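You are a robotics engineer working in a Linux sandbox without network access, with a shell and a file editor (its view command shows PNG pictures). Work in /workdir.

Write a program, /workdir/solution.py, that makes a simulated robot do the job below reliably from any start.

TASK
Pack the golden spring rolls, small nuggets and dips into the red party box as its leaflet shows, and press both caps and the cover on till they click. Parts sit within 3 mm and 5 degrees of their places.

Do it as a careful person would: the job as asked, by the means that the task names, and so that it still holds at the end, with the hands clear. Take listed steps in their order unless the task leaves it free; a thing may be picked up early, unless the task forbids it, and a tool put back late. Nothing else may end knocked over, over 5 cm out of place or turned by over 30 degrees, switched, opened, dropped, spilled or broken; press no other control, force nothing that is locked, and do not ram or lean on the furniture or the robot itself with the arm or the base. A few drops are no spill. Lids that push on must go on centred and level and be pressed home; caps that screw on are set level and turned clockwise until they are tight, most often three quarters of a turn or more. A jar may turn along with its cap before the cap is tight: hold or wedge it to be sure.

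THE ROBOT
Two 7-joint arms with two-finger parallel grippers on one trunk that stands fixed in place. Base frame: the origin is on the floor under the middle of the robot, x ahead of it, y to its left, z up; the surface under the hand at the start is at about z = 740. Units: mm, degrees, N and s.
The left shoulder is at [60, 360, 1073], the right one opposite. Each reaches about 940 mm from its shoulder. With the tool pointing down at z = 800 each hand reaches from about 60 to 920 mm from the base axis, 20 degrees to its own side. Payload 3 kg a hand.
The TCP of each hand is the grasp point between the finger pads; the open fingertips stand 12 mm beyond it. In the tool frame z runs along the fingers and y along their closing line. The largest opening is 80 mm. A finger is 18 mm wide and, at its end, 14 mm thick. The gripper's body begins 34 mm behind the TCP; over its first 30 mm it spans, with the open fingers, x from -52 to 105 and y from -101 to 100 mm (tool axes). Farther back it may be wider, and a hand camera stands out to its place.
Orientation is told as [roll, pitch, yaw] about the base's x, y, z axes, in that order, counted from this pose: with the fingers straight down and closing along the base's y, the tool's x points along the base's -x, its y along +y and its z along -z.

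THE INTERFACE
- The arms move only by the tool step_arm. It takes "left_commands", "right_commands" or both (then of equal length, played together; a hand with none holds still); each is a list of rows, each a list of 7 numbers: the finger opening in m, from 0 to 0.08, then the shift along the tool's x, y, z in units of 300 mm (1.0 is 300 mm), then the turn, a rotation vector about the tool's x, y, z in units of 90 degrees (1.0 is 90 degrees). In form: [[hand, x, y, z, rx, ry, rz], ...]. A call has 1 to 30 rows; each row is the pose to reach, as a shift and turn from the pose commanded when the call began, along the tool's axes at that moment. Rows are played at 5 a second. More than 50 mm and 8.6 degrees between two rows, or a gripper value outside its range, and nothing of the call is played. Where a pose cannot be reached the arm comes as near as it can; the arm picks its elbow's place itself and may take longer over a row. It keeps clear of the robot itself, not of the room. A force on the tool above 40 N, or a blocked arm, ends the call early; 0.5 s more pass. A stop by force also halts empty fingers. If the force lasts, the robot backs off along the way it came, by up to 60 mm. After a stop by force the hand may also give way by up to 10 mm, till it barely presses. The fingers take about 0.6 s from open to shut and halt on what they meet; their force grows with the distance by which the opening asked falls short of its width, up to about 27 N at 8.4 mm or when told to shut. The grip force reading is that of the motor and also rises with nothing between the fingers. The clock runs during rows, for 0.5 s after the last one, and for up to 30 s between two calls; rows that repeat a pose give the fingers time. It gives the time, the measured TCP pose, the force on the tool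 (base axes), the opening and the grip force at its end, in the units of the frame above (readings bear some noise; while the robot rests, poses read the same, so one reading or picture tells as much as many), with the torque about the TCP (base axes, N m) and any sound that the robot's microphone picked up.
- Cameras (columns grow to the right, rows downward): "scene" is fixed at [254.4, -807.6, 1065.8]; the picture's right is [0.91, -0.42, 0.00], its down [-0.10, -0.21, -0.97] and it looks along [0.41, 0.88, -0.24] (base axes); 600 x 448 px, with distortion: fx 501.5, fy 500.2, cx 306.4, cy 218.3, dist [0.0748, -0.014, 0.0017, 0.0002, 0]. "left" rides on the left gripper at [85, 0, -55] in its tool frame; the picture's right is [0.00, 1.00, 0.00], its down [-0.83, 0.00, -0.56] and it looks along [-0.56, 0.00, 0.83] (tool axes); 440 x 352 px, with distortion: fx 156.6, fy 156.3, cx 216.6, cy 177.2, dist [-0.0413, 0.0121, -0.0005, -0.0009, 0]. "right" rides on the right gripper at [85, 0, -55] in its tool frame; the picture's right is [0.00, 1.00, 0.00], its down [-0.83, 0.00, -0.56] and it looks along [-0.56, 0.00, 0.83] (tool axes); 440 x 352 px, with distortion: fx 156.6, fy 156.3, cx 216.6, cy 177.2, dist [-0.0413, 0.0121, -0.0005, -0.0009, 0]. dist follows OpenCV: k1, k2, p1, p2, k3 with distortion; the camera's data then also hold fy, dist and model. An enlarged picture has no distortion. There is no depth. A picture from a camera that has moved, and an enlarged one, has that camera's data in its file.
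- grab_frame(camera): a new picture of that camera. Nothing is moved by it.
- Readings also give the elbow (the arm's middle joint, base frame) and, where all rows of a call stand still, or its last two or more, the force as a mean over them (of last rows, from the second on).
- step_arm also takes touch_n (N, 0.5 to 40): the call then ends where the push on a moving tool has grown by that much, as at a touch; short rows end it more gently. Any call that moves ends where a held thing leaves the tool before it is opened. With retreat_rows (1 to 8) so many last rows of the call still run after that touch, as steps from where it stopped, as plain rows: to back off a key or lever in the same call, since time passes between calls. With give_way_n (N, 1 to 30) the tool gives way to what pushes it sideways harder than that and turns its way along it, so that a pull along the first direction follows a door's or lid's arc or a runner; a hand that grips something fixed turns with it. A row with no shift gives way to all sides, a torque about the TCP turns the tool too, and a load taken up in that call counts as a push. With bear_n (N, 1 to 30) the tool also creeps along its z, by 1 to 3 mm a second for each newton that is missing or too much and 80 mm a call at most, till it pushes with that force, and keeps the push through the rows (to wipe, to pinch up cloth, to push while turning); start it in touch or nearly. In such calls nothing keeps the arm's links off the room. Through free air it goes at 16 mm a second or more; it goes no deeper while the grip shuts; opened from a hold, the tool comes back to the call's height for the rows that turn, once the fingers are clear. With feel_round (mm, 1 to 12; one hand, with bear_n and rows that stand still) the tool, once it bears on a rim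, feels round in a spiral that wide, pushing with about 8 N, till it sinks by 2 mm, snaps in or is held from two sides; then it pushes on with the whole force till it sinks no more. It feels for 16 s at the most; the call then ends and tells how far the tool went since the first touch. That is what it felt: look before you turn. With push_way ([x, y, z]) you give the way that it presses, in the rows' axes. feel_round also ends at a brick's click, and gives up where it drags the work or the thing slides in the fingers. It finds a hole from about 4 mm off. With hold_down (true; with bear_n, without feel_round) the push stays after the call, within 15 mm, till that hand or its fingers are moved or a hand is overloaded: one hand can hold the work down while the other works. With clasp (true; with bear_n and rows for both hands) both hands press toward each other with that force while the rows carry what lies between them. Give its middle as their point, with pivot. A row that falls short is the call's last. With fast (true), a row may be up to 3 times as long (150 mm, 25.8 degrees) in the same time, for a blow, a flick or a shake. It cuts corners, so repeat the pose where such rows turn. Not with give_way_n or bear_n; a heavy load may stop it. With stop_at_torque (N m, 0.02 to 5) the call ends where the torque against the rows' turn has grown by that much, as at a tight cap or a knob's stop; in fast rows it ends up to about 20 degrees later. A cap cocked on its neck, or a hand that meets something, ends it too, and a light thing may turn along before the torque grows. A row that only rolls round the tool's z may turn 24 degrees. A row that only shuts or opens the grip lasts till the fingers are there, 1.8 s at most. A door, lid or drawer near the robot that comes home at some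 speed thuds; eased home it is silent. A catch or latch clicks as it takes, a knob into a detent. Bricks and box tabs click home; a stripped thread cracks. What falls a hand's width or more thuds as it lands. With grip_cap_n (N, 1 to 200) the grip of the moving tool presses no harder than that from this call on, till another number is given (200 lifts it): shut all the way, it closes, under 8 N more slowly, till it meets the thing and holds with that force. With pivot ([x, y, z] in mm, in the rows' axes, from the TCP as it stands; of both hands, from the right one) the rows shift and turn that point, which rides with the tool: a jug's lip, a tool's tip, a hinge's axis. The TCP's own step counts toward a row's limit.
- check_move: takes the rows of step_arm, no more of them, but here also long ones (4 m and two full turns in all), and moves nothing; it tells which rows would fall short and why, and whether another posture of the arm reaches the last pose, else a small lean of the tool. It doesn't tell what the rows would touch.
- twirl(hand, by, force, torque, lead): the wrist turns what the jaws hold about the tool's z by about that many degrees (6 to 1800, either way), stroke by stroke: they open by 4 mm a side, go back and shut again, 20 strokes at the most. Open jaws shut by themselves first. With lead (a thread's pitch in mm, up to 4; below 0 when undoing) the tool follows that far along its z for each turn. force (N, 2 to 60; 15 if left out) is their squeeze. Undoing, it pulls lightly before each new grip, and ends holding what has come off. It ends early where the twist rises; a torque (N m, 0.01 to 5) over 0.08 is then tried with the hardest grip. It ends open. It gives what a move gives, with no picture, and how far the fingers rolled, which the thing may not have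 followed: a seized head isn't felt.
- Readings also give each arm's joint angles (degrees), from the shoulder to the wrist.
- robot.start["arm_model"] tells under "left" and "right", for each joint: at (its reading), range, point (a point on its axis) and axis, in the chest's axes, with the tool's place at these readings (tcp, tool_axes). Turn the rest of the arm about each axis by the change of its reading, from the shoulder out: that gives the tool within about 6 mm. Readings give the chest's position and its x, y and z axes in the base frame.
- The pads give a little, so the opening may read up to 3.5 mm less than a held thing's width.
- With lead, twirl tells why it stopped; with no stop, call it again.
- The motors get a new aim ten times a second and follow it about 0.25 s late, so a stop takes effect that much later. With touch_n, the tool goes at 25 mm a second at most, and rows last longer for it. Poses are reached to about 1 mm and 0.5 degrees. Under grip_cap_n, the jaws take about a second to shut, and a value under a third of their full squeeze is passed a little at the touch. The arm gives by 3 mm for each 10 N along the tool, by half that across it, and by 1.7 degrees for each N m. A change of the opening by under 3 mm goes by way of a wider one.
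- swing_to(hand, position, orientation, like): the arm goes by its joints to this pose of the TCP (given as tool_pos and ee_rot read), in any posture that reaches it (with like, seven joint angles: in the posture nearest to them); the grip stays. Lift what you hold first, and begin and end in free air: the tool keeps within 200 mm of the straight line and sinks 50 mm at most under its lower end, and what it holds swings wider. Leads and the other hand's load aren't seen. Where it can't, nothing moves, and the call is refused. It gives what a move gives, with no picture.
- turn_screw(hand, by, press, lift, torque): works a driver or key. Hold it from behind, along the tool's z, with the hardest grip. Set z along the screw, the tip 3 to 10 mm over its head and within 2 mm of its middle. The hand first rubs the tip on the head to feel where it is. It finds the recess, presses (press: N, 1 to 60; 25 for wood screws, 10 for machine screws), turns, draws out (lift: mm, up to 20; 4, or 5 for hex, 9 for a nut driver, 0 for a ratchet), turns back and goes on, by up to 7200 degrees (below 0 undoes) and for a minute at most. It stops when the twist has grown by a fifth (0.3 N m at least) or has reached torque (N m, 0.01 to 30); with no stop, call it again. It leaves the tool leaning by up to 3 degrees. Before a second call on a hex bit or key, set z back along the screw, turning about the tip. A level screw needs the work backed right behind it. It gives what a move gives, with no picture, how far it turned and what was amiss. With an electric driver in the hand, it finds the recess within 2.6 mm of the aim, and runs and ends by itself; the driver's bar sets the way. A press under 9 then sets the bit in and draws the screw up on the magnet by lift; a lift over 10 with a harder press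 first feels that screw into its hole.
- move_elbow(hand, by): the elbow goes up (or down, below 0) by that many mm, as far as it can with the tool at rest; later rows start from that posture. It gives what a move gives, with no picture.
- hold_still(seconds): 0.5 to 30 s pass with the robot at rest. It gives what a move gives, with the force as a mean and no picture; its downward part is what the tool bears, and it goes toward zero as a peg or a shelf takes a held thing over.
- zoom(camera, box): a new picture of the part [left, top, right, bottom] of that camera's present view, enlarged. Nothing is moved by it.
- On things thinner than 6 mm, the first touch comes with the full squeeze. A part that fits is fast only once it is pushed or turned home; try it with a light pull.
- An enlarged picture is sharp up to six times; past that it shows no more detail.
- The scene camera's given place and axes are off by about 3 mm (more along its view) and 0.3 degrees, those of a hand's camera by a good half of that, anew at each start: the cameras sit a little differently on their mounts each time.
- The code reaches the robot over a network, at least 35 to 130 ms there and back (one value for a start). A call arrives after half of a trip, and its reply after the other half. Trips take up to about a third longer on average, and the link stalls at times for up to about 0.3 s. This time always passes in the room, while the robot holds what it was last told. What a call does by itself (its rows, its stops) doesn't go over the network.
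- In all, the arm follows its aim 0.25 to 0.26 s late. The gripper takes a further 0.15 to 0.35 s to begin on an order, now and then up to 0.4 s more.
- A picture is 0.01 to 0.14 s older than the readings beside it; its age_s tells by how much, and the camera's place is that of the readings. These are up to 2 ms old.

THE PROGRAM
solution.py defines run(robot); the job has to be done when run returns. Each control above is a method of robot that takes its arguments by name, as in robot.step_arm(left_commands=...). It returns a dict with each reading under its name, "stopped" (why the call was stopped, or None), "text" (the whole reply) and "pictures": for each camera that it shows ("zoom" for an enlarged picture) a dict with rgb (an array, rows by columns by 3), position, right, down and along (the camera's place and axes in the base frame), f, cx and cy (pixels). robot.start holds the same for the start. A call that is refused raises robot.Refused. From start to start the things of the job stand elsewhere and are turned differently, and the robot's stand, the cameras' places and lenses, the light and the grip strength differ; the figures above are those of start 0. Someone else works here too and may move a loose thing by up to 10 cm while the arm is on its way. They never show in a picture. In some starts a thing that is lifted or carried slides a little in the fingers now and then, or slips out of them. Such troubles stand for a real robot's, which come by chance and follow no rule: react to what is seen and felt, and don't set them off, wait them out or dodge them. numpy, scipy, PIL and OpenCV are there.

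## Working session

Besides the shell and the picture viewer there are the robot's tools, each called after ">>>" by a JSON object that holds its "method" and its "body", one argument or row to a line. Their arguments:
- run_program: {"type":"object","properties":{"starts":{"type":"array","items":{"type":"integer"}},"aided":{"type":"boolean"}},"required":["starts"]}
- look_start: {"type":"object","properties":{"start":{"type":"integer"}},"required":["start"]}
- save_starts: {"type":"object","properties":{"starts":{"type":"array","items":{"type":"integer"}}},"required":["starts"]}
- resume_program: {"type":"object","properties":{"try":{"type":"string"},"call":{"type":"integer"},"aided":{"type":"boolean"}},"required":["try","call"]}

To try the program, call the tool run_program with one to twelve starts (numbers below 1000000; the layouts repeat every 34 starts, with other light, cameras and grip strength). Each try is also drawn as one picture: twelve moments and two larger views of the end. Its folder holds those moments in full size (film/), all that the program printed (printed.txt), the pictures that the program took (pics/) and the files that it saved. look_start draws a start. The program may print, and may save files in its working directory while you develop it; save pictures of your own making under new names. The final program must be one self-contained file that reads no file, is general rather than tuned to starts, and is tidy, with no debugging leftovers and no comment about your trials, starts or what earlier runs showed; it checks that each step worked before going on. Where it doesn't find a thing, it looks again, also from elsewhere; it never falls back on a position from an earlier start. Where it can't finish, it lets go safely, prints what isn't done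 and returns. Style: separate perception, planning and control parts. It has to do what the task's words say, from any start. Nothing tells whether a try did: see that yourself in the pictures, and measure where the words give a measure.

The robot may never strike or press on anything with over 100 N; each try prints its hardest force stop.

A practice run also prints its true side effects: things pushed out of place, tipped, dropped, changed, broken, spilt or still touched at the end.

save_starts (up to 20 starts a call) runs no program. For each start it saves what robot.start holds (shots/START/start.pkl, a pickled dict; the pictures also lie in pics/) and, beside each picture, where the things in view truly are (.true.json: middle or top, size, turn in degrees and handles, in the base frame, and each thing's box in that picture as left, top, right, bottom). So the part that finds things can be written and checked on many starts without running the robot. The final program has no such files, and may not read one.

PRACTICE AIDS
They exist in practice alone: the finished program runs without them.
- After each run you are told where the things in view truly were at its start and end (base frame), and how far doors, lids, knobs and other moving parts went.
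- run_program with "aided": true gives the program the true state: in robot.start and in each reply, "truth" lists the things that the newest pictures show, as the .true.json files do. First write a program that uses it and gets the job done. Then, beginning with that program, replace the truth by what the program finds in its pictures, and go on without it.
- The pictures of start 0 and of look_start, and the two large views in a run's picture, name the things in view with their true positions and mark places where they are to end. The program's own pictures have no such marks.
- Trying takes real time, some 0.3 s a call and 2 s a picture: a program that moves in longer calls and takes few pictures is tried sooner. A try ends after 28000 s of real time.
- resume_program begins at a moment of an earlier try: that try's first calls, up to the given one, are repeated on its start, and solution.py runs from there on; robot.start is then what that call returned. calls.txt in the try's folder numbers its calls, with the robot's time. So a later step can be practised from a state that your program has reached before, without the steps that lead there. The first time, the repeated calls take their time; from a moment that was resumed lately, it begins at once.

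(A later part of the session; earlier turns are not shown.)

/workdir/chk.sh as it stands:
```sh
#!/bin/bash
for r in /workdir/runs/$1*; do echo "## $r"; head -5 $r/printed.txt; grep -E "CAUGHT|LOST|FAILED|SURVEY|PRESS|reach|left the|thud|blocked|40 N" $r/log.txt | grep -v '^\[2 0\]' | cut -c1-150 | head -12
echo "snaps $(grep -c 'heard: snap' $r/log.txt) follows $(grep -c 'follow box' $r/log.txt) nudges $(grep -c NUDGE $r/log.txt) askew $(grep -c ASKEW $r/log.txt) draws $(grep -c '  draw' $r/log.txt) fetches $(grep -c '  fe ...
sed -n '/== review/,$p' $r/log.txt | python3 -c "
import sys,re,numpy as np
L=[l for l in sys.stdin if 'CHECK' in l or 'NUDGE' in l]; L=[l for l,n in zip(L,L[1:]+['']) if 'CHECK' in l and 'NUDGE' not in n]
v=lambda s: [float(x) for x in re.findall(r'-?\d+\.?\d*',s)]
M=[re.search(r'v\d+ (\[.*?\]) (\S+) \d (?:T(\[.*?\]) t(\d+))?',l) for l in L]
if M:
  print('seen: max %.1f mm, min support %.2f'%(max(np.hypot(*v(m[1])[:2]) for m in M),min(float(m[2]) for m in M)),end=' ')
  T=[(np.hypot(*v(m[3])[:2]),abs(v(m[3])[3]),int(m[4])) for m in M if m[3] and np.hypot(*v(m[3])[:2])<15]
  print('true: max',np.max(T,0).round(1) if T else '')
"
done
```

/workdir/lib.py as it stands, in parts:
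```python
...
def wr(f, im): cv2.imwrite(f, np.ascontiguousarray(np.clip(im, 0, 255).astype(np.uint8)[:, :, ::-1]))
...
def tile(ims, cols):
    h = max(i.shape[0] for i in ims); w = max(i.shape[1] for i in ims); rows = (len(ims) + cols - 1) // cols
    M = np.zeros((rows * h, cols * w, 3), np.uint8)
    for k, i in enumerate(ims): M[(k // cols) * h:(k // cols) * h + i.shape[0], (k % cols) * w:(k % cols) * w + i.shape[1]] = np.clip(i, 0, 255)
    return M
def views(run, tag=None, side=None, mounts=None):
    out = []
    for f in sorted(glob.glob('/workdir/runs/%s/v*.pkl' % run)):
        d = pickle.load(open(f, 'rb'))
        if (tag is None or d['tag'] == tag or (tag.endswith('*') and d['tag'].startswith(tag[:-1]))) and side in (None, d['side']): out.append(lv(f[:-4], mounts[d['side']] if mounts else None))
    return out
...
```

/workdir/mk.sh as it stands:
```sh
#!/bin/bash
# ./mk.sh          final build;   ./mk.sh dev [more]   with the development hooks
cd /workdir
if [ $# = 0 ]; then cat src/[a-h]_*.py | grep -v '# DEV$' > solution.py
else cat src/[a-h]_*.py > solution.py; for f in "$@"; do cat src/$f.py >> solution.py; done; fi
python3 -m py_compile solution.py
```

```bash
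cd /workdir; ls runs/055_start33 runs/055_start33/film | head -40; sed -n 1,4p runs/055_start33/calls.txt | cut -c1-250; wc -c runs/055_*/printed.txt | head -12; cat > ends055.txt <<'E'
27 575 110 -100 | 560 30 -100;580 142 -100 | 591 201 -101 | 609 198 -100;534 210 -100;647 191 -101;571 204 -101 | 630 103 -11;565 58 -10;621 48 -9;510 68 -10;575 112 -10;520 122 -10 | 513 4 0;596 -12 0
28 596 109 -94 | 590 28 -94;598 141 -94 | 603 202 86 | 622 199 -94;546 206 -94;660 198 -94;585 202 -94 | 649 53 -5;536 61 -4;594 58 -3;597 112 -4;653 108 -4;540 116 -3 | 630 -10 0;545 -4 0
29 584 89 -90 | 584 121 -90;585 7 -90 | 585 182 90 | 642 181 -90;527 181 -90;604 182 -90;565 181 -90 | 641 91 -1;585 37 0;585 92 1;529 91 1;642 37 0;529 37 1 | 627 -28 0;542 -27 0
30 591 88 -82 | 603 7 -82;586 120 -82 | 578 177 -82 | 596 181 -81;558 176 -82;634 187 -81;521 170 -82 | 590 91 7;543 27 9;647 99 9;535 82 9;655 44 8;599 36 9 | 565 -33 0;648 -21 0
31 580 100 -100 | 585 132 -100;565 20 -100 | 598 190 -100 | 616 187 -100;541 202 -100;654 181 -100;579 194 -100 | 637 93 -11;570 49 -10;581 103 -9;525 112 -10;628 38 -10;516 59 -9 | 602 -23 0;519 -6 0
32 576 108 -80 | 571 140 -80;590 27 -80 | 561 199 -80 | 617 210 -80;505 189 -80;579 202 -80;542 196 -80 | 585 55 9;521 101 10;530 46 10;643 65 10;632 120 10;576 110 11 | 556 -15 0;637 -1 0
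33 598 116 -94 | 591 35 -94;599 148 -94 | 605 206 -94 | 661 203 -94;585 208 -94;623 207 -94;548 212 -94 | 654 115 -5;651 60 -4;594 64 -3;542 122 -3;599 118 -3;537 68 -3 | 631 -4 0;548 3 0
452 556 116 -84 | 553 148 -84;565 35 -84 | 546 208 -84 | 564 210 -83;489 201 -84;602 214 -83;526 205 -84 | 613 125 5;562 62 6;619 70 8;506 56 7;556 119 7;498 112 6 | 612 5 0;527 -6 0
453 551 116 -90 | 551 148 -90;550 34 -90 | 551 207 -90 | 608 208 -90;495 209 -90;570 208 -90;532 208 -91 | 607 120 -2;551 119 0;552 63 1;495 118 0;608 64 0;494 64 1 | 593 -1 0;508 -1 0
454 586 111 -82 | 582 143 -82;596 30 -82 | 574 201 -82 | 592 205 -82;554 201 -82;630 210 -82;517 195 -82 | 641 122 7;593 58 8;649 66 9;537 51 8;586 113 8;529 106 9 | 644 2 0;561 -11 0
E
cat > ends.py <<'E'
import sys, numpy as np
P=[[(82,0),(-32,0)],[(-91.9,0)],[(-91.9,y) for y in (57,19,-19,-57)],[(x,y) for x in (-2.6,52.6) for y in (56.7,0,-56.7)],[(116.9,42.5),(116.9,-42.5)]]
for l in open(sys.argv[1]):
    head,*G=l.split('|'); s,bx,by,bt=map(float,head.split()); out=[]
    for name,g,pl,dy in zip('div rack roll nug cap'.split(),G,P,(0,0,0,90,None)):
        a=np.array([list(map(float,p.split())) for p in g.split(';')]); z=((a[:,0]-bx)+1j*(a[:,1]-by))*np.exp(-1j*np.radians(bt))
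        d=abs(z[:,None]-np.array([complex(*p) for p in pl])); assert len(set(d.argmin(1)))==len(pl)
        t=0 if dy is None else abs((a[:,2]-bt-dy+90)%180-90).max()
        out.append('%s %.1f/%d'%(name,d.min(1).max(),t))
    print(int(s),*out,sep='  ')
E
python3 ends.py ends055.txt
```

```text
runs/055_start33:
calls.txt
film
film.png
pics
printed.txt
solution.py

runs/055_start33/film:
00_0s.png
01_51s.png
02_114s.png
03_199s.png
04_318s.png
05_497s.png
06_689s.png
07_896s.png
08_1109s.png
09_1371s.png
10_1688s.png
11_1993s.png
1 0.1 s grab_frame
2 0.2 s grab_frame
3 3.9 s step_arm
4 5.1 s swing_to
0 runs/055_start27/printed.txt
0 runs/055_start28/printed.txt
0 runs/055_start29/printed.txt
0 runs/055_start30/printed.txt
0 runs/055_start31/printed.txt
0 runs/055_start32/printed.txt
0 runs/055_start33/printed.txt
0 runs/055_start452/printed.txt
0 runs/055_start453/printed.txt
0 runs/055_start454/printed.txt
0 total
27  div 1.1/0  rack 0.5/1  roll 1.3/1  nug 1.3/1  cap 1.8/0
28  div 0.8/0  rack 1.4/0  roll 1.5/0  nug 2.2/1  cap 0.8/0
29  div 1.0/0  rack 1.5/0  roll 1.5/0  nug 1.8/1  cap 1.0/0
30  div 0.6/0  rack 2.0/0  roll 1.4/1  nug 1.3/1  cap 1.6/0
31  div 1.1/0  rack 2.1/0  roll 2.0/0  nug 1.4/1  cap 2.1/0
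32  div 0.7/0  rack 1.1/0  roll 1.8/0  nug 2.3/1  cap 1.7/0
33  div 1.5/0  rack 1.8/0  roll 1.1/0  nug 1.0/1  cap 1.3/0
452  div 0.7/0  rack 0.7/0  roll 1.6/1  nug 2.0/2  cap 1.7/0
453  div 1.0/0  rack 0.9/0  roll 1.5/1  nug 1.6/2  cap 0.5/0
454  div 1.4/0  rack 1.3/0  roll 1.7/0  nug 1.0/1  cap 0.9/0
```

View /workdir/runs/055_start33/film.png

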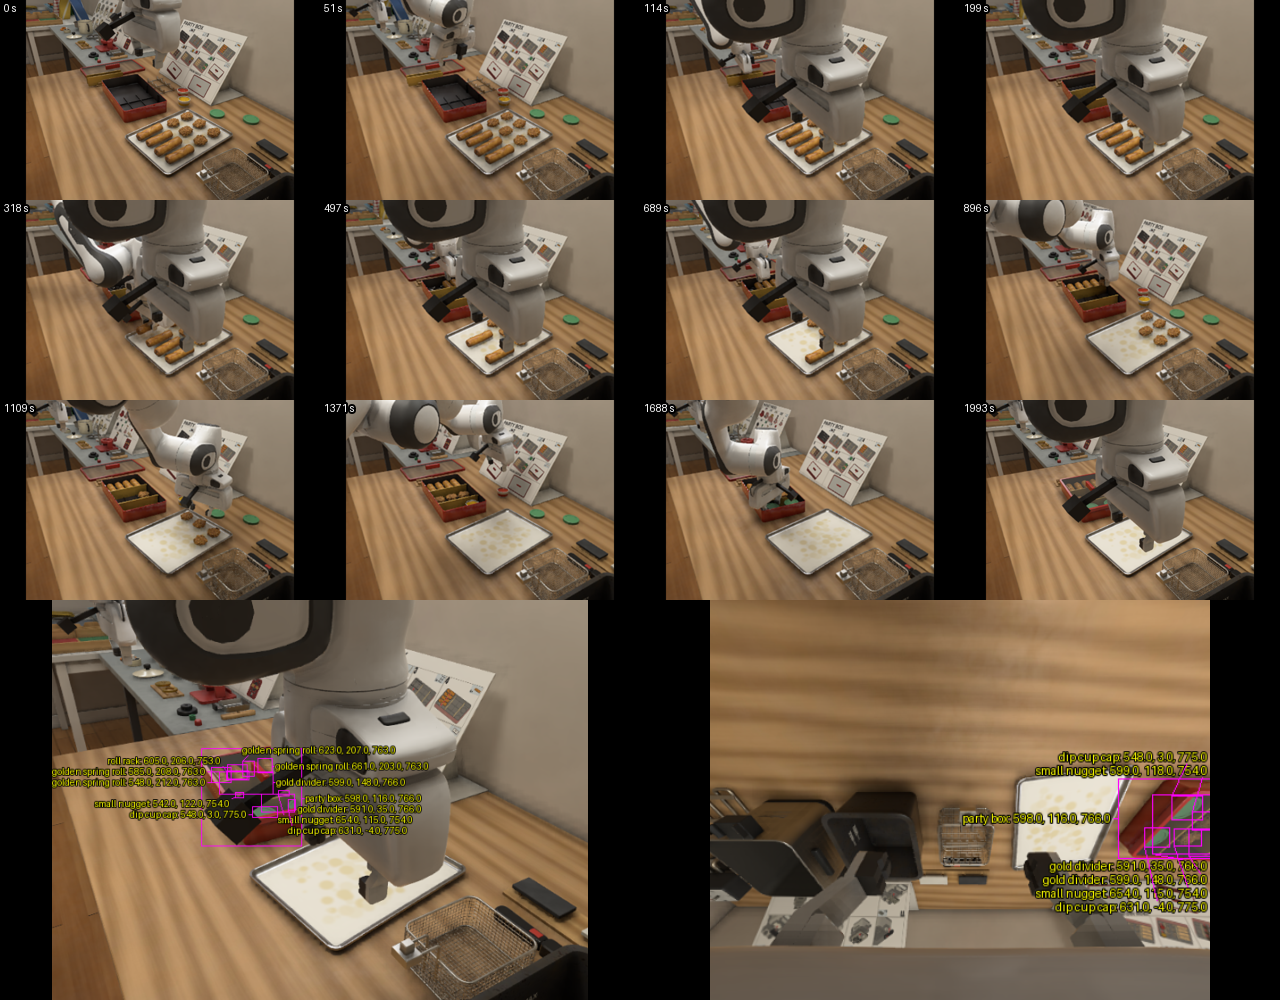

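```bash
cd /workdir && for r in runs/055_*; do echo "$r hold_still: $(grep hold_still $r/calls.txt | tr '\n' ';') pics $(ls $r/pics/*.png | wc -l) last $(ls $r/pics/*.png | tail -1)"; done; cut -d' ' -f4- runs/055_start33/calls.txt | sort | uniq -c; python3 - <<'E'
from lib import *
ims=[]
for s in (27,28,29,30,31,32,33,452,453,454):
    f=sorted(glob.glob('runs/055_start%d/pics/*.png'%s), key=lambda f:int(os.path.basename(f).split('_')[0]))[-1]
    im=cv2.imread(f)[:,:,::-1].copy(); im=cv2.resize(im,(440,352)); cv2.putText(im,str(s),(5,22),0,0.8,(255,255,0),2); ims.append(im[:290])
wr('o.png',tile(ims,3))
E
```

```text
runs/055_start27 hold_still:  pics 181 last runs/055_start27/pics/987_zoom.png
runs/055_start28 hold_still:  pics 173 last runs/055_start28/pics/854_zoom.png
runs/055_start29 hold_still:  pics 173 last runs/055_start29/pics/865_zoom.png
runs/055_start30 hold_still:  pics 173 last runs/055_start30/pics/890_left.png
runs/055_start31 hold_still:  pics 170 last runs/055_start31/pics/904_zoom.png
runs/055_start32 hold_still:  pics 170 last runs/055_start32/pics/862_zoom.png
runs/055_start33 hold_still:  pics 204 last runs/055_start33/pics/999_zoom.png
runs/055_start452 hold_still: 115 209.6 s hold_still; pics 170 last runs/055_start452/pics/815_zoom.png
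runs/055_start453 hold_still:  pics 176 last runs/055_start453/pics/950_zoom.png
runs/055_start454 hold_still: 809 1425.5 s hold_still; pics 186 last runs/055_start454/pics/998_left.png
     95 grab_frame
    872 step_arm
     26 swing_to
    106 zoom
```

View /workdir/o.png

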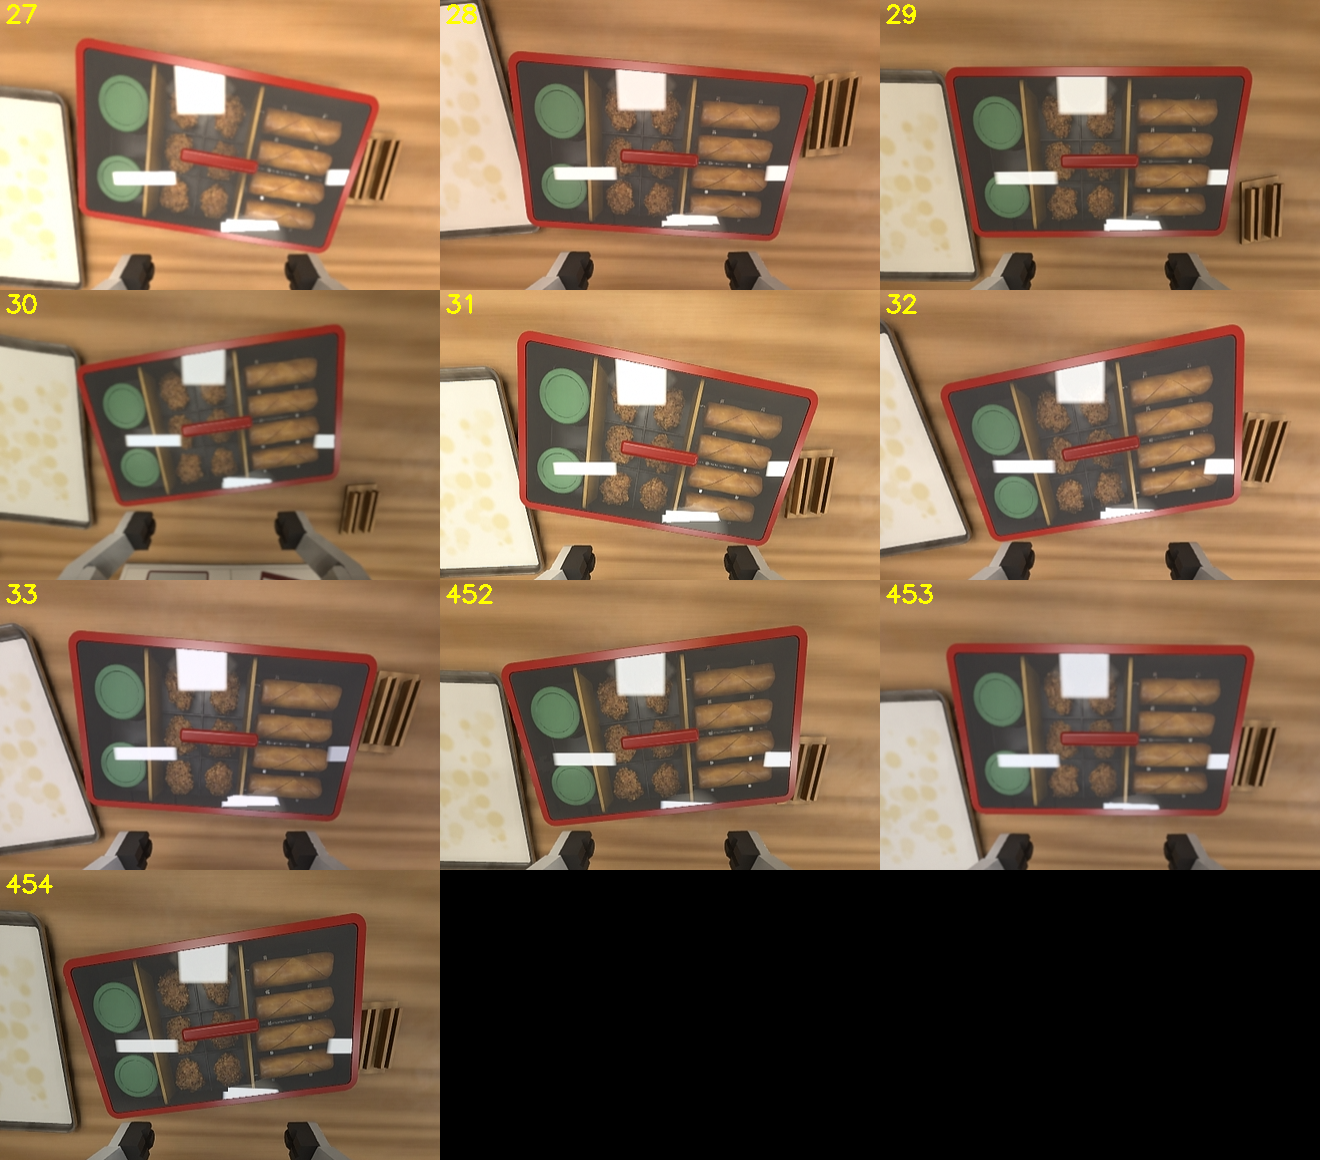

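```bash
cd /workdir && cp solution.py solution_v6_final.py && sed -n 108,124p runs/055_start452/calls.txt | tr '\n' ';'; echo; sed -n 800,830p runs/055_start454/calls.txt | tr '\n' ';'; echo; python3 - <<'E'
from lib import *
def pics(s):
    F=sorted(glob.glob('runs/055_start%d/pics/*.png'%s), key=lambda f:int(os.path.basename(f).split('_')[0]))[3:]
    C=[l.split() for l in open('runs/055_start%d/calls.txt'%s) if 'zoom' in l or 'grab' in l]
    return [(int(c[0]),float(c[1]),f) for c,f in zip(C,F)]
ims=[]
for s,call in ((452,115),(454,809)):
    P=pics(s); k=next(i for i,p in enumerate(P) if p[0]>call)
    for c,t,f in P[k-2:k+6]:
        im=cv2.resize(cv2.imread(f)[:,:,::-1].copy(),(330,264)); cv2.putText(im,'%d c%d'%(s,c),(5,20),0,0.6,(255,255,0),2); ims.append(im)
wr('o.png',tile(ims,4))
E
```

```text
108 197.0 s step_arm;109 197.9 s step_arm;110 202.3 s step_arm;111 204.2 s step_arm;112 204.3 s grab_frame;113 205.7 s step_arm;114 207.6 s step_arm;115 209.6 s hold_still;116 214.4 s step_arm;117 214.4 s grab_frame;118 218.2 s step_arm;119 218.3 s grab_frame;120 220.3 s step_arm;121 220.4 s grab_frame;122 222.8 s step_arm;123 222.8 s grab_frame;124 254.8 s step_arm;
800 1414.4 s step_arm;801 1415.4 s step_arm;802 1416.4 s step_arm;803 1417.3 s step_arm;804 1418.3 s step_arm;805 1420.4 s step_arm;806 1421.8 s step_arm;807 1422.7 s step_arm;808 1423.5 s step_arm;809 1425.5 s hold_still;810 1430.8 s step_arm;811 1432.7 s step_arm;812 1433.5 s swing_to;813 1437.7 s step_arm;814 1437.8 s grab_frame;815 1439.6 s step_arm;816 1439.6 s zoom;817 1445.0 s step_arm;818 1447.2 s step_arm;819 1447.2 s zoom;820 1450.2 s step_arm;821 1451.1 s step_arm;822 1452.1 s step_arm;823 1453.0 s step_arm;824 1454.0 s step_arm;825 1458.5 s step_arm;826 1459.5 s step_arm;827 1461.6 s step_arm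;828 1463.0 s step_arm;829 1463.9 s step_arm;830 1466.7 s step_arm;
```

View /workdir/o.png

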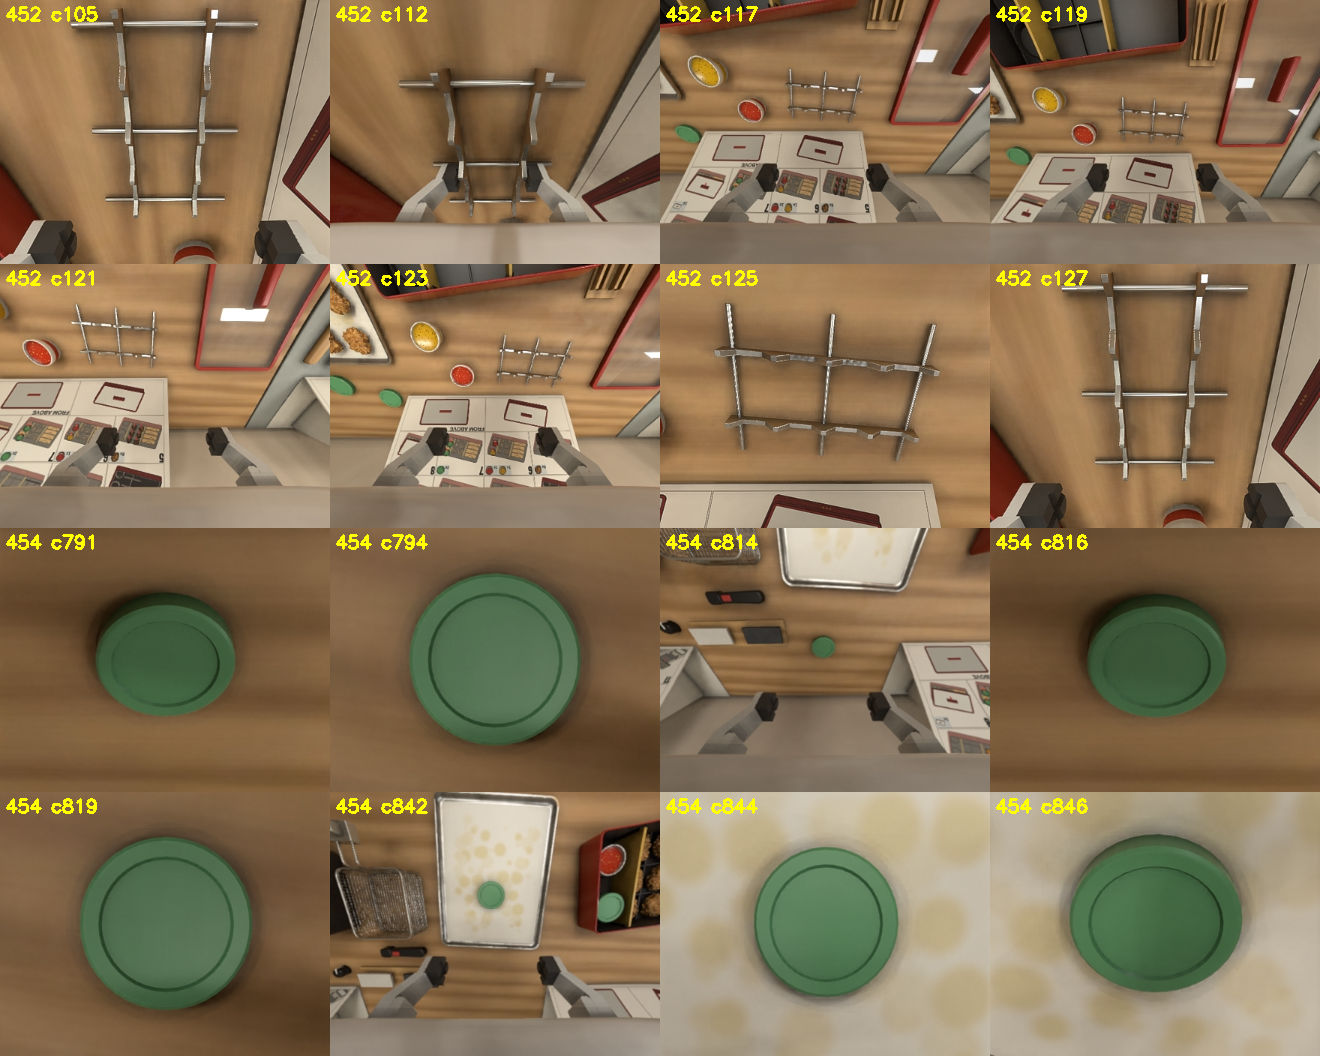

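```bash
cd /workdir && ./mk.sh dev
```

```text
(no output)
```

>>> {"method": "run_program", "body": {
  "starts": [33,27,453,455,456,457,458,459,460,461],
  "aided": true
}}

```text
start 33: the program ran to its end; ended at 1469 s after 822 calls; force stops 0; side effects: none; picture: runs/056_start33/film.png
truly, at the start (base frame, mm): party box middle [602.0, 112.0, 766.0], turned -94.0 degrees; gold divider middle [568.0, 356.0, 768.0], turned -95.0 degrees; gold divider middle [565.0, 326.0, 768.0], turned -95.0 degrees; roll rack middle [778.0, 176.0, 749.0], turned 0.0 degrees; golden spring roll middle [550.0, -142.0, 755.0], turned 12.0 degrees; golden spring roll middle [560.0, -189.0, 755.0], turned 7.0 degrees; golden spring roll middle [565.0, -237.0, 755.0], turned 11.0 degrees; golden spring roll middle [575.0, -284.0, 755.0], turned 6.0 degrees; small nugget middle [648.0, -135.0, 754.0], turned 17.0 degrees; small nugget middle [658.0, -198.0, 754.0], turned -1.0 degrees; small nugget middle [667.0, -262.0, 754.0], turned 13.0 degrees; small nugget middle [716.0, -125.0, 754.0], turned 3.0 degrees; small nugget middle [725.0, -188.0, 754.0], turned 21.0 degrees; small nugget middle [735.0, -252.0, 754.0], turned 6.0 degrees; chili dip cup middle [811.0, 38.0, 756.0], turned -84.0 degrees; mustard dip cup middle [768.0, -32.0, 756.0], turned -90.0 degrees
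truly, at the end (base frame, mm): party box middle [603.0, 110.0, 766.0], turned -94.0 degrees; gold divider middle [596.0, 28.0, 766.0], turned -94.0 degrees; gold divider middle [605.0, 142.0, 766.0], turned -94.0 degrees; roll rack middle [610.0, 201.0, 753.0], turned -94.0 degrees; golden spring roll middle [666.0, 197.0, 763.0], turned -94.0 degrees; golden spring roll middle [591.0, 204.0, 763.0], turned -94.0 degrees; golden spring roll middle [629.0, 200.0, 763.0], turned -94.0 degrees; golden spring roll middle [553.0, 205.0, 763.0], turned -94.0 degrees; small nugget middle [661.0, 108.0, 754.0], turned -5.0 degrees; small nugget middle [599.0, 58.0, 754.0], turned -4.0 degrees; small nugget middle [656.0, 53.0, 754.0], turned -3.0 degrees; small nugget middle [547.0, 117.0, 754.0], turned -3.0 degrees; small nugget middle [603.0, 113.0, 754.0], turned -4.0 degrees; small nugget middle [542.0, 62.0, 754.0], turned -3.0 degrees; dip cup cap middle [636.0, -10.0, 775.0], turned -52.0 degrees; dip cup cap middle [552.0, -4.0, 775.0], turned -14.0 degrees

start 27: the program ran to its end; ended at 1453 s after 837 calls; force stops 0; side effects: none; picture: runs/056_start27/film.png
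truly, at the start (base frame, mm): party box middle [577.0, 110.0, 766.0], turned -100.0 degrees; gold divider middle [589.0, 339.0, 768.0], turned -93.0 degrees; gold divider middle [587.0, 309.0, 768.0], turned -93.0 degrees; roll rack middle [781.0, 197.0, 749.0], turned 0.0 degrees; golden spring roll middle [567.0, -131.0, 755.0], turned -3.0 degrees; golden spring roll middle [565.0, -179.0, 755.0], turned -8.0 degrees; golden spring roll middle [556.0, -227.0, 755.0], turned -4.0 degrees; golden spring roll middle [554.0, -275.0, 755.0], turned -9.0 degrees; small nugget middle [663.0, -150.0, 754.0], turned 2.0 degrees; small nugget middle [657.0, -213.0, 754.0], turned -16.0 degrees; small nugget middle [650.0, -277.0, 754.0], turned -2.0 degrees; small nugget middle [731.0, -157.0, 754.0], turned -12.0 degrees; small nugget middle [724.0, -221.0, 754.0], turned 6.0 degrees; small nugget middle [717.0, -284.0, 754.0], turned -9.0 degrees; chili dip cup middle [784.0, 69.0, 756.0], turned -90.0 degrees; mustard dip cup middle [766.0, -37.0, 756.0], turned -88.0 degrees
truly, at the end (base frame, mm): party box middle [579.0, 108.0, 766.0], turned -100.0 degrees; gold divider middle [563.0, 28.0, 766.0], turned 80.0 degrees; gold divider middle [585.0, 140.0, 766.0], turned -101.0 degrees; roll rack middle [596.0, 199.0, 753.0], turned -101.0 degrees; golden spring roll middle [651.0, 188.0, 763.0], turned -100.0 degrees; golden spring roll middle [540.0, 210.0, 763.0], turned -100.0 degrees; golden spring roll middle [614.0, 195.0, 763.0], turned -101.0 degrees; golden spring roll middle [578.0, 203.0, 763.0], turned -100.0 degrees; small nugget middle [635.0, 101.0, 754.0], turned -11.0 degrees; small nugget middle [568.0, 58.0, 754.0], turned -10.0 degrees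; small nugget middle [626.0, 46.0, 754.0], turned -10.0 degrees; small nugget middle [523.0, 121.0, 754.0], turned -9.0 degrees; small nugget middle [579.0, 111.0, 754.0], turned -9.0 degrees; small nugget middle [514.0, 67.0, 754.0], turned -9.0 degrees; chili dip cup middle [516.0, 0.0, 760.0], turned -160.0 degrees; dip cup cap middle [516.0, 0.0, 775.0], turned -17.0 degrees

start 453: the program ran to its end; ended at 1587 s after 873 calls; force stops 0; side effects: none; picture: runs/056_start453/film.png
truly, at the start (base frame, mm): party box middle [553.0, 116.0, 766.0], turned -91.0 degrees; gold divider middle [574.0, 341.0, 768.0], turned -91.0 degrees; gold divider middle [574.0, 311.0, 768.0], turned -91.0 degrees; roll rack middle [728.0, 182.0, 749.0], turned -9.0 degrees; golden spring roll middle [570.0, -123.0, 755.0], turned 5.0 degrees; golden spring roll middle [575.0, -170.0, 755.0], turned 0.0 degrees; golden spring roll middle [574.0, -219.0, 755.0], turned 4.0 degrees; golden spring roll middle [579.0, -266.0, 755.0], turned -1.0 degrees; small nugget middle [669.0, -127.0, 754.0], turned 10.0 degrees; small nugget middle [671.0, -191.0, 754.0], turned -8.0 degrees; small nugget middle [673.0, -255.0, 754.0], turned 6.0 degrees; small nugget middle [737.0, -124.0, 754.0], turned -4.0 degrees; small nugget middle [739.0, -188.0, 754.0], turned 14.0 degrees; small nugget middle [741.0, -252.0, 754.0], turned -1.0 degrees; chili dip cup middle [779.0, 50.0, 756.0], turned -77.0 degrees; mustard dip cup middle [699.0, 37.0, 756.0], turned -67.0 degrees
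truly, at the end (base frame, mm): party box middle [553.0, 119.0, 766.0], turned -91.0 degrees; gold divider middle [554.0, 150.0, 766.0], turned -91.0 degrees; gold divider middle [551.0, 37.0, 766.0], turned -91.0 degrees; roll rack middle [555.0, 209.0, 753.0], turned -91.0 degrees; golden spring roll middle [612.0, 210.0, 763.0], turned -91.0 degrees; golden spring roll middle [536.0, 211.0, 763.0], turned -91.0 degrees; golden spring roll middle [573.0, 211.0, 763.0], turned -90.0 degrees; golden spring roll middle [497.0, 211.0, 763.0], turned -91.0 degrees; small nugget middle [610.0, 120.0, 754.0], turned -2.0 degrees; small nugget middle [553.0, 122.0, 754.0], turned -1.0 degrees; small nugget middle [553.0, 65.0, 754.0], turned 0.0 degrees; small nugget middle [498.0, 122.0, 754.0], turned -1.0 degrees; small nugget middle [608.0, 65.0, 754.0], turned 0.0 degrees; small nugget middle [495.0, 69.0, 754.0], turned -1.0 degrees; dip cup cap middle [508.0, 2.0, 775.0], turned 18.0 degrees; dip cup cap middle [593.0, 0.0, 775.0], turned -87.0 degrees

start 455: the program ran to its end; ended at 1444 s after 797 calls; force stops 0; side effects: none; picture: runs/056_start455/film.png
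truly, at the start (base frame, mm): party box middle [596.0, 112.0, 766.0], turned -94.0 degrees; gold divider middle [546.0, 357.0, 768.0], turned -94.0 degrees; gold divider middle [544.0, 327.0, 768.0], turned -94.0 degrees; roll rack middle [773.0, 188.0, 749.0], turned -5.0 degrees; golden spring roll middle [554.0, -140.0, 755.0], turned 8.0 degrees; golden spring roll middle [561.0, -188.0, 755.0], turned 3.0 degrees; golden spring roll middle [562.0, -236.0, 755.0], turned 7.0 degrees; golden spring roll middle [569.0, -284.0, 755.0], turned 2.0 degrees; small nugget middle [652.0, -140.0, 754.0], turned 13.0 degrees; small nugget middle [658.0, -204.0, 754.0], turned -5.0 degrees; small nugget middle [663.0, -268.0, 754.0], turned 9.0 degrees; small nugget middle [720.0, -134.0, 754.0], turned -1.0 degrees; small nugget middle [726.0, -198.0, 754.0], turned 17.0 degrees; small nugget middle [731.0, -262.0, 754.0], turned 2.0 degrees; chili dip cup middle [748.0, 43.0, 756.0], turned -86.0 degrees; mustard dip cup middle [773.0, -30.0, 756.0], turned -81.0 degrees
truly, at the end (base frame, mm): party box middle [597.0, 111.0, 766.0], turned -94.0 degrees; gold divider middle [592.0, 29.0, 766.0], turned -94.0 degrees; gold divider middle [600.0, 144.0, 766.0], turned -94.0 degrees; roll rack middle [603.0, 203.0, 753.0], turned -94.0 degrees; golden spring roll middle [623.0, 203.0, 763.0], turned -93.0 degrees; golden spring roll middle [584.0, 204.0, 763.0], turned -93.0 degrees; golden spring roll middle [661.0, 200.0, 763.0], turned -94.0 degrees; golden spring roll middle [546.0, 207.0, 763.0], turned -94.0 degrees; small nugget middle [655.0, 110.0, 754.0], turned -5.0 degrees; small nugget middle [537.0, 63.0, 754.0], turned -3.0 degrees; small nugget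 middle [597.0, 114.0, 754.0], turned -3.0 degrees; small nugget middle [541.0, 119.0, 754.0], turned -4.0 degrees; small nugget middle [651.0, 54.0, 754.0], turned -4.0 degrees; small nugget middle [595.0, 60.0, 754.0], turned -3.0 degrees; dip cup cap middle [630.0, -7.0, 775.0], turned -44.0 degrees; dip cup cap middle [548.0, -2.0, 775.0], turned 43.0 degrees

start 456: the program ran to its end; ended at 1562 s after 868 calls; force stops 0; side effects: none; picture: runs/056_start456/film.png
truly, at the start (base frame, mm): party box middle [568.0, 89.0, 766.0], turned -83.0 degrees; gold divider middle [631.0, 350.0, 768.0], turned -84.0 degrees; gold divider middle [634.0, 320.0, 768.0], turned -84.0 degrees; roll rack middle [779.0, 181.0, 749.0], turned 2.0 degrees; golden spring roll middle [545.0, -158.0, 755.0], turned 0.0 degrees; golden spring roll middle [545.0, -206.0, 755.0], turned -5.0 degrees; golden spring roll middle [540.0, -254.0, 755.0], turned -1.0 degrees; golden spring roll middle [541.0, -302.0, 755.0], turned -6.0 degrees; small nugget middle [642.0, -170.0, 754.0], turned 5.0 degrees; small nugget middle [639.0, -234.0, 754.0], turned -13.0 degrees; small nugget middle [637.0, -298.0, 754.0], turned 1.0 degrees; small nugget middle [710.0, -173.0, 754.0], turned -9.0 degrees; small nugget middle [707.0, -237.0, 754.0], turned 9.0 degrees; small nugget middle [704.0, -301.0, 754.0], turned -6.0 degrees; chili dip cup middle [800.0, 49.0, 756.0], turned -65.0 degrees; mustard dip cup middle [742.0, -42.0, 756.0], turned -65.0 degrees
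truly, at the end (base frame, mm): party box middle [566.0, 89.0, 766.0], turned -83.0 degrees; gold divider middle [562.0, 120.0, 766.0], turned -83.0 degrees; gold divider middle [576.0, 7.0, 766.0], turned -83.0 degrees; roll rack middle [555.0, 180.0, 753.0], turned 97.0 degrees; golden spring roll middle [573.0, 182.0, 763.0], turned -83.0 degrees; golden spring roll middle [498.0, 174.0, 763.0], turned -83.0 degrees; golden spring roll middle [612.0, 187.0, 763.0], turned -83.0 degrees; golden spring roll middle [536.0, 178.0, 763.0], turned -83.0 degrees; small nugget middle [628.0, 42.0, 754.0], turned 7.0 degrees; small nugget middle [573.0, 36.0, 754.0], turned 6.0 degrees; small nugget middle [623.0, 98.0, 754.0], turned 8.0 degrees; small nugget middle [517.0, 29.0, 754.0], turned 8.0 degrees; small nugget middle [567.0, 91.0, 754.0], turned 7.0 degrees; small nugget middle [509.0, 85.0, 754.0], turned 8.0 degrees; dip cup cap middle [622.0, -22.0, 775.0], turned -44.0 degrees; dip cup cap middle [537.0, -32.0, 775.0], turned -49.0 degrees

start 457: the program ran to its end; ended at 1631 s after 873 calls; force stops 0; side effects: none; picture: runs/056_start457/film.png
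truly, at the start (base frame, mm): party box middle [570.0, 22.0, 766.0], turned -90.0 degrees; gold divider middle [695.0, 235.0, 768.0], turned -89.0 degrees; gold divider middle [695.0, 205.0, 768.0], turned -89.0 degrees; roll rack middle [780.0, 90.0, 749.0], turned 0.0 degrees; golden spring roll middle [586.0, -233.0, 755.0], turned 5.0 degrees; golden spring roll middle [591.0, -281.0, 755.0], turned 0.0 degrees; golden spring roll middle [589.0, -329.0, 755.0], turned 4.0 degrees; golden spring roll middle [594.0, -377.0, 755.0], turned -1.0 degrees; small nugget middle [684.0, -237.0, 754.0], turned 10.0 degrees; small nugget middle [687.0, -301.0, 754.0], turned -8.0 degrees; small nugget middle [689.0, -365.0, 754.0], turned 6.0 degrees; small nugget middle [752.0, -235.0, 754.0], turned -4.0 degrees; small nugget middle [754.0, -299.0, 754.0], turned 14.0 degrees; small nugget middle [757.0, -363.0, 754.0], turned -1.0 degrees; chili dip cup middle [740.0, -40.0, 756.0], turned -94.0 degrees; mustard dip cup middle [789.0, -129.0, 756.0], turned -94.0 degrees
truly, at the end (base frame, mm): party box middle [569.0, 22.0, 766.0], turned -90.0 degrees; gold divider middle [569.0, 54.0, 766.0], turned -90.0 degrees; gold divider middle [569.0, -60.0, 766.0], turned -90.0 degrees; roll rack middle [570.0, 114.0, 753.0], turned -90.0 degrees; golden spring roll middle [589.0, 115.0, 763.0], turned -90.0 degrees; golden spring roll middle [512.0, 114.0, 763.0], turned -90.0 degrees; golden spring roll middle [626.0, 114.0, 763.0], turned -89.0 degrees; golden spring roll middle [551.0, 114.0, 763.0], turned -90.0 degrees; small nugget middle [514.0, 24.0, 754.0], turned -1.0 degrees; small nugget middle [626.0, 25.0, 754.0], turned 0.0 degrees; small nugget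 middle [570.0, 24.0, 754.0], turned 1.0 degrees; small nugget middle [513.0, -30.0, 754.0], turned 1.0 degrees; small nugget middle [627.0, -30.0, 754.0], turned 1.0 degrees; small nugget middle [569.0, -31.0, 754.0], turned 1.0 degrees; dip cup cap middle [613.0, -95.0, 775.0], turned -41.0 degrees; dip cup cap middle [528.0, -95.0, 775.0], turned -48.0 degrees

start 458: the program ran to its end; ended at 1481 s after 816 calls; force stops 0; side effects: none; picture: runs/056_start458/film.png
truly, at the start (base frame, mm): party box middle [573.0, 96.0, 766.0], turned -86.0 degrees; gold divider middle [597.0, 335.0, 768.0], turned -89.0 degrees; gold divider middle [597.0, 305.0, 768.0], turned -89.0 degrees; roll rack middle [771.0, 215.0, 749.0], turned 10.0 degrees; golden spring roll middle [573.0, -145.0, 755.0], turned 7.0 degrees; golden spring roll middle [579.0, -192.0, 755.0], turned 2.0 degrees; golden spring roll middle [579.0, -240.0, 755.0], turned 6.0 degrees; golden spring roll middle [586.0, -288.0, 755.0], turned 1.0 degrees; small nugget middle [671.0, -146.0, 754.0], turned 12.0 degrees; small nugget middle [676.0, -210.0, 754.0], turned -6.0 degrees; small nugget middle [680.0, -274.0, 754.0], turned 8.0 degrees; small nugget middle [739.0, -141.0, 754.0], turned -2.0 degrees; small nugget middle [743.0, -205.0, 754.0], turned 16.0 degrees; small nugget middle [748.0, -269.0, 754.0], turned 1.0 degrees; chili dip cup middle [786.0, 44.0, 756.0], turned -116.0 degrees; mustard dip cup middle [778.0, -34.0, 756.0], turned -97.0 degrees
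truly, at the end (base frame, mm): party box middle [575.0, 96.0, 766.0], turned -86.0 degrees; gold divider middle [574.0, 128.0, 766.0], turned -86.0 degrees; gold divider middle [581.0, 15.0, 766.0], turned -86.0 degrees; roll rack middle [569.0, 188.0, 753.0], turned 94.0 degrees; golden spring roll middle [626.0, 192.0, 763.0], turned -86.0 degrees; golden spring roll middle [513.0, 185.0, 763.0], turned -86.0 degrees; golden spring roll middle [588.0, 190.0, 763.0], turned -86.0 degrees; golden spring roll middle [550.0, 187.0, 763.0], turned -86.0 degrees; small nugget middle [636.0, 47.0, 754.0], turned 4.0 degrees; small nugget middle [576.0, 100.0, 754.0], turned 4.0 degrees; small nugget middle [520.0, 95.0, 754.0], turned 4.0 degrees; small nugget middle [579.0, 44.0, 754.0], turned 4.0 degrees; small nugget middle [631.0, 103.0, 754.0], turned 4.0 degrees; small nugget middle [522.0, 40.0, 754.0], turned 5.0 degrees; dip cup cap middle [542.0, -24.0, 775.0], turned -75.0 degrees; dip cup cap middle [626.0, -17.0, 775.0], turned -60.0 degrees

start 459: the program ran to its end; ended at 1443 s after 798 calls; force stops 0; side effects: none; picture: runs/056_start459/film.png
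truly, at the start (base frame, mm): party box middle [574.0, 98.0, 766.0], turned -105.0 degrees; gold divider middle [587.0, 329.0, 768.0], turned -91.0 degrees; gold divider middle [586.0, 299.0, 768.0], turned -91.0 degrees; roll rack middle [769.0, 202.0, 749.0], turned -1.0 degrees; golden spring roll middle [528.0, -139.0, 755.0], turned 3.0 degrees; golden spring roll middle [532.0, -187.0, 755.0], turned -2.0 degrees; golden spring roll middle [529.0, -235.0, 755.0], turned 2.0 degrees; golden spring roll middle [532.0, -283.0, 755.0], turned -3.0 degrees; small nugget middle [626.0, -147.0, 754.0], turned 8.0 degrees; small nugget middle [627.0, -211.0, 754.0], turned -10.0 degrees; small nugget middle [627.0, -275.0, 754.0], turned 4.0 degrees; small nugget middle [694.0, -146.0, 754.0], turned -6.0 degrees; small nugget middle [695.0, -210.0, 754.0], turned 12.0 degrees; small nugget middle [695.0, -274.0, 754.0], turned -3.0 degrees; chili dip cup middle [772.0, 69.0, 756.0], turned -87.0 degrees; mustard dip cup middle [786.0, -7.0, 756.0], turned -66.0 degrees
truly, at the end (base frame, mm): party box middle [574.0, 100.0, 766.0], turned -105.0 degrees; gold divider middle [582.0, 131.0, 766.0], turned -105.0 degrees; gold divider middle [553.0, 21.0, 766.0], turned -105.0 degrees; roll rack middle [598.0, 188.0, 753.0], turned -105.0 degrees; golden spring roll middle [616.0, 183.0, 763.0], turned -104.0 degrees; golden spring roll middle [543.0, 204.0, 763.0], turned -104.0 degrees; golden spring roll middle [653.0, 175.0, 763.0], turned -105.0 degrees; golden spring roll middle [579.0, 193.0, 763.0], turned -105.0 degrees; small nugget middle [630.0, 90.0, 754.0], turned -16.0 degrees; small nugget middle [561.0, 49.0, 754.0], turned -15.0 degrees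; small nugget middle [575.0, 103.0, 754.0], turned -14.0 degrees; small nugget middle [507.0, 64.0, 754.0], turned -14.0 degrees; small nugget middle [617.0, 35.0, 754.0], turned -14.0 degrees; small nugget middle [520.0, 118.0, 754.0], turned -14.0 degrees; dip cup cap middle [504.0, -2.0, 775.0], turned 5.0 degrees; dip cup cap middle [587.0, -23.0, 775.0], turned -16.0 degrees

start 460: the program ran to its end; ended at 1630 s after 883 calls; force stops 0; side effects: none; picture: runs/056_start460/film.png
truly, at the start (base frame, mm): party box middle [560.0, 87.0, 766.0], turned -88.0 degrees; gold divider middle [718.0, 351.0, 768.0], turned -88.0 degrees; gold divider middle [718.0, 321.0, 768.0], turned -88.0 degrees; roll rack middle [749.0, 187.0, 749.0], turned -14.0 degrees; golden spring roll middle [558.0, -140.0, 755.0], turned -8.0 degrees; golden spring roll middle [551.0, -188.0, 755.0], turned -13.0 degrees; golden spring roll middle [539.0, -234.0, 755.0], turned -9.0 degrees; golden spring roll middle [533.0, -282.0, 755.0], turned -14.0 degrees; small nugget middle [652.0, -167.0, 754.0], turned -3.0 degrees; small nugget middle [640.0, -230.0, 754.0], turned -21.0 degrees; small nugget middle [627.0, -292.0, 754.0], turned -7.0 degrees; small nugget middle [719.0, -180.0, 754.0], turned -17.0 degrees; small nugget middle [707.0, -243.0, 754.0], turned 1.0 degrees; small nugget middle [694.0, -306.0, 754.0], turned -14.0 degrees; chili dip cup middle [761.0, 42.0, 756.0], turned -103.0 degrees; mustard dip cup middle [785.0, -35.0, 756.0], turned -86.0 degrees
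truly, at the end (base frame, mm): party box middle [562.0, 85.0, 766.0], turned -88.0 degrees; gold divider middle [566.0, 3.0, 766.0], turned -88.0 degrees; gold divider middle [561.0, 117.0, 766.0], turned -88.0 degrees; roll rack middle [559.0, 178.0, 753.0], turned -88.0 degrees; golden spring roll middle [616.0, 180.0, 763.0], turned -88.0 degrees; golden spring roll middle [501.0, 176.0, 763.0], turned -88.0 degrees; golden spring roll middle [577.0, 178.0, 763.0], turned -88.0 degrees; golden spring roll middle [540.0, 177.0, 763.0], turned -88.0 degrees; small nugget middle [622.0, 35.0, 754.0], turned 2.0 degrees; small nugget middle [564.0, 34.0, 754.0], turned 2.0 degrees; small nugget middle [620.0, 91.0, 754.0], turned 2.0 degrees; small nugget middle [508.0, 31.0, 754.0], turned 2.0 degrees; small nugget middle [562.0, 88.0, 754.0], turned 2.0 degrees; small nugget middle [505.0, 85.0, 754.0], turned 3.0 degrees; dip cup cap middle [609.0, -31.0, 775.0], turned -52.0 degrees; dip cup cap middle [524.0, -34.0, 775.0], turned -134.0 degrees

start 461: the program ran to its end; ended at 1593 s after 863 calls; force stops 0; side effects: none; picture: runs/056_start461/film.png
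truly, at the start (base frame, mm): party box middle [560.0, 107.0, 766.0], turned -93.0 degrees; gold divider middle [644.0, 334.0, 768.0], turned -88.0 degrees; gold divider middle [645.0, 304.0, 768.0], turned -88.0 degrees; roll rack middle [740.0, 187.0, 749.0], turned 5.0 degrees; golden spring roll middle [609.0, -134.0, 755.0], turned 0.0 degrees; golden spring roll middle [610.0, -182.0, 755.0], turned -5.0 degrees; golden spring roll middle [604.0, -230.0, 755.0], turned -1.0 degrees; golden spring roll middle [605.0, -278.0, 755.0], turned -6.0 degrees; small nugget middle [707.0, -147.0, 754.0], turned 5.0 degrees; small nugget middle [703.0, -211.0, 754.0], turned -13.0 degrees; small nugget middle [700.0, -275.0, 754.0], turned 1.0 degrees; small nugget middle [775.0, -150.0, 754.0], turned -9.0 degrees; small nugget middle [771.0, -214.0, 754.0], turned 9.0 degrees; small nugget middle [768.0, -278.0, 754.0], turned -6.0 degrees; chili dip cup middle [785.0, 51.0, 756.0], turned -77.0 degrees; mustard dip cup middle [739.0, -30.0, 756.0], turned -67.0 degrees
truly, at the end (base frame, mm): party box middle [557.0, 109.0, 766.0], turned -93.0 degrees; gold divider middle [559.0, 141.0, 766.0], turned -93.0 degrees; gold divider middle [552.0, 28.0, 766.0], turned -93.0 degrees; roll rack middle [564.0, 199.0, 753.0], turned 87.0 degrees; golden spring roll middle [620.0, 198.0, 763.0], turned -93.0 degrees; golden spring roll middle [544.0, 202.0, 763.0], turned -93.0 degrees; golden spring roll middle [582.0, 199.0, 763.0], turned -93.0 degrees; golden spring roll middle [506.0, 204.0, 763.0], turned -93.0 degrees; small nugget middle [613.0, 109.0, 754.0], turned -5.0 degrees; small nugget middle [558.0, 112.0, 754.0], turned -4.0 degrees; small nugget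 middle [554.0, 56.0, 754.0], turned -3.0 degrees; small nugget middle [502.0, 115.0, 754.0], turned -3.0 degrees; small nugget middle [610.0, 54.0, 754.0], turned -3.0 degrees; small nugget middle [499.0, 59.0, 754.0], turned -2.0 degrees; dip cup cap middle [593.0, -10.0, 775.0], turned -54.0 degrees; dip cup cap middle [508.0, -6.0, 775.0], turned -20.0 degrees
```

```bash
cd /workdir; ./chk.sh 056 | cut -c1-170; sed -n '/== review/,$p' runs/056_start27/log.txt | grep CHECK | tail -3; python3 - <<'E'
from lib import *
ims=[cv2.resize(views('056_start27','check cover')[-1].raw,(660,528))]
im=cv2.imread('runs/056_start27/film.png')[600:,640:,::-1]; ims.append(im)
wr('o.png',tile(ims,2))
E
```

```text
## /workdir/runs/056_start27
[60 108]   LOST 0.0 [587.  338.4 859.5  -3.1]
[124 232]   CAUGHT (0, 0) 45.200000000000045
snaps 3 follows 1 nudges 7 askew 1 draws 0 fetches 2 arounds 3
seen: max 1.4 mm, min support 0.83 true: max [1.7 1.5 0. ]
## /workdir/runs/056_start33
snaps 3 follows 1 nudges 5 askew 1 draws 1 fetches 3 arounds 4
seen: max 1.0 mm, min support 0.83 true: max [1.1 1.2 0. ]
## /workdir/runs/056_start453
snaps 3 follows 1 nudges 12 askew 0 draws 1 fetches 2 arounds 3
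seen: max 1.5 mm, min support 0.83 true: max [2.  1.2 0. ]
## /workdir/runs/056_start455
[70 123]   CAUGHT (0, 0) 46.299999999999955
snaps 3 follows 1 nudges 8 askew 1 draws 1 fetches 2 arounds 3
seen: max 1.3 mm, min support 0.82 true: max [1.6 1.9 0. ]
## /workdir/runs/056_start456
snaps 3 follows 1 nudges 11 askew 1 draws 1 fetches 3 arounds 4
seen: max 1.3 mm, min support 0.83 true: max [1.4 1.1 0. ]
## /workdir/runs/056_start457
snaps 3 follows 1 nudges 13 askew 0 draws 2 fetches 2 arounds 4
seen: max 1.3 mm, min support 0.85 true: max [1.5 1.1 0. ]
## /workdir/runs/056_start458
snaps 3 follows 1 nudges 8 askew 2 draws 1 fetches 3 arounds 4
seen: max 1.1 mm, min support 0.81 true: max [1.4 1.  0. ]
## /workdir/runs/056_start459
snaps 3 follows 1 nudges 7 askew 4 draws 1 fetches 2 arounds 3
seen: max 1.5 mm, min support 0.77 true: max [1.4 1.3 0. ]
## /workdir/runs/056_start460
snaps 3 follows 1 nudges 12 askew 1 draws 1 fetches 2 arounds 3
seen: max 1.3 mm, min support 0.84 true: max [2. 1. 0.]
## /workdir/runs/056_start461
[64 116]   CAUGHT (0, 0) 47.5
[68 121]   CAUGHT (1.8, 0) 43.5
[72 126]   CAUGHT (-1.8, 0) 45.299999999999955
snaps 3 follows 1 nudges 13 askew 1 draws 2 fetches 2 arounds 4
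seen: max 1.6 mm, min support 0.82 true: max [1.8 1.5 0. ]
[802 1386]   CHECK v155 [-0.1  0.4  0.   0. ] 1.00 1 T?
[805 1390]   CHECK v157 [-1.1  0.9  0.  -0. ] 1.00 1 T?
[835 1446]   CHECK v162 [-0.6  0.2  0.  -0.3] 0.96 1 T?
```

View /workdir/o.png

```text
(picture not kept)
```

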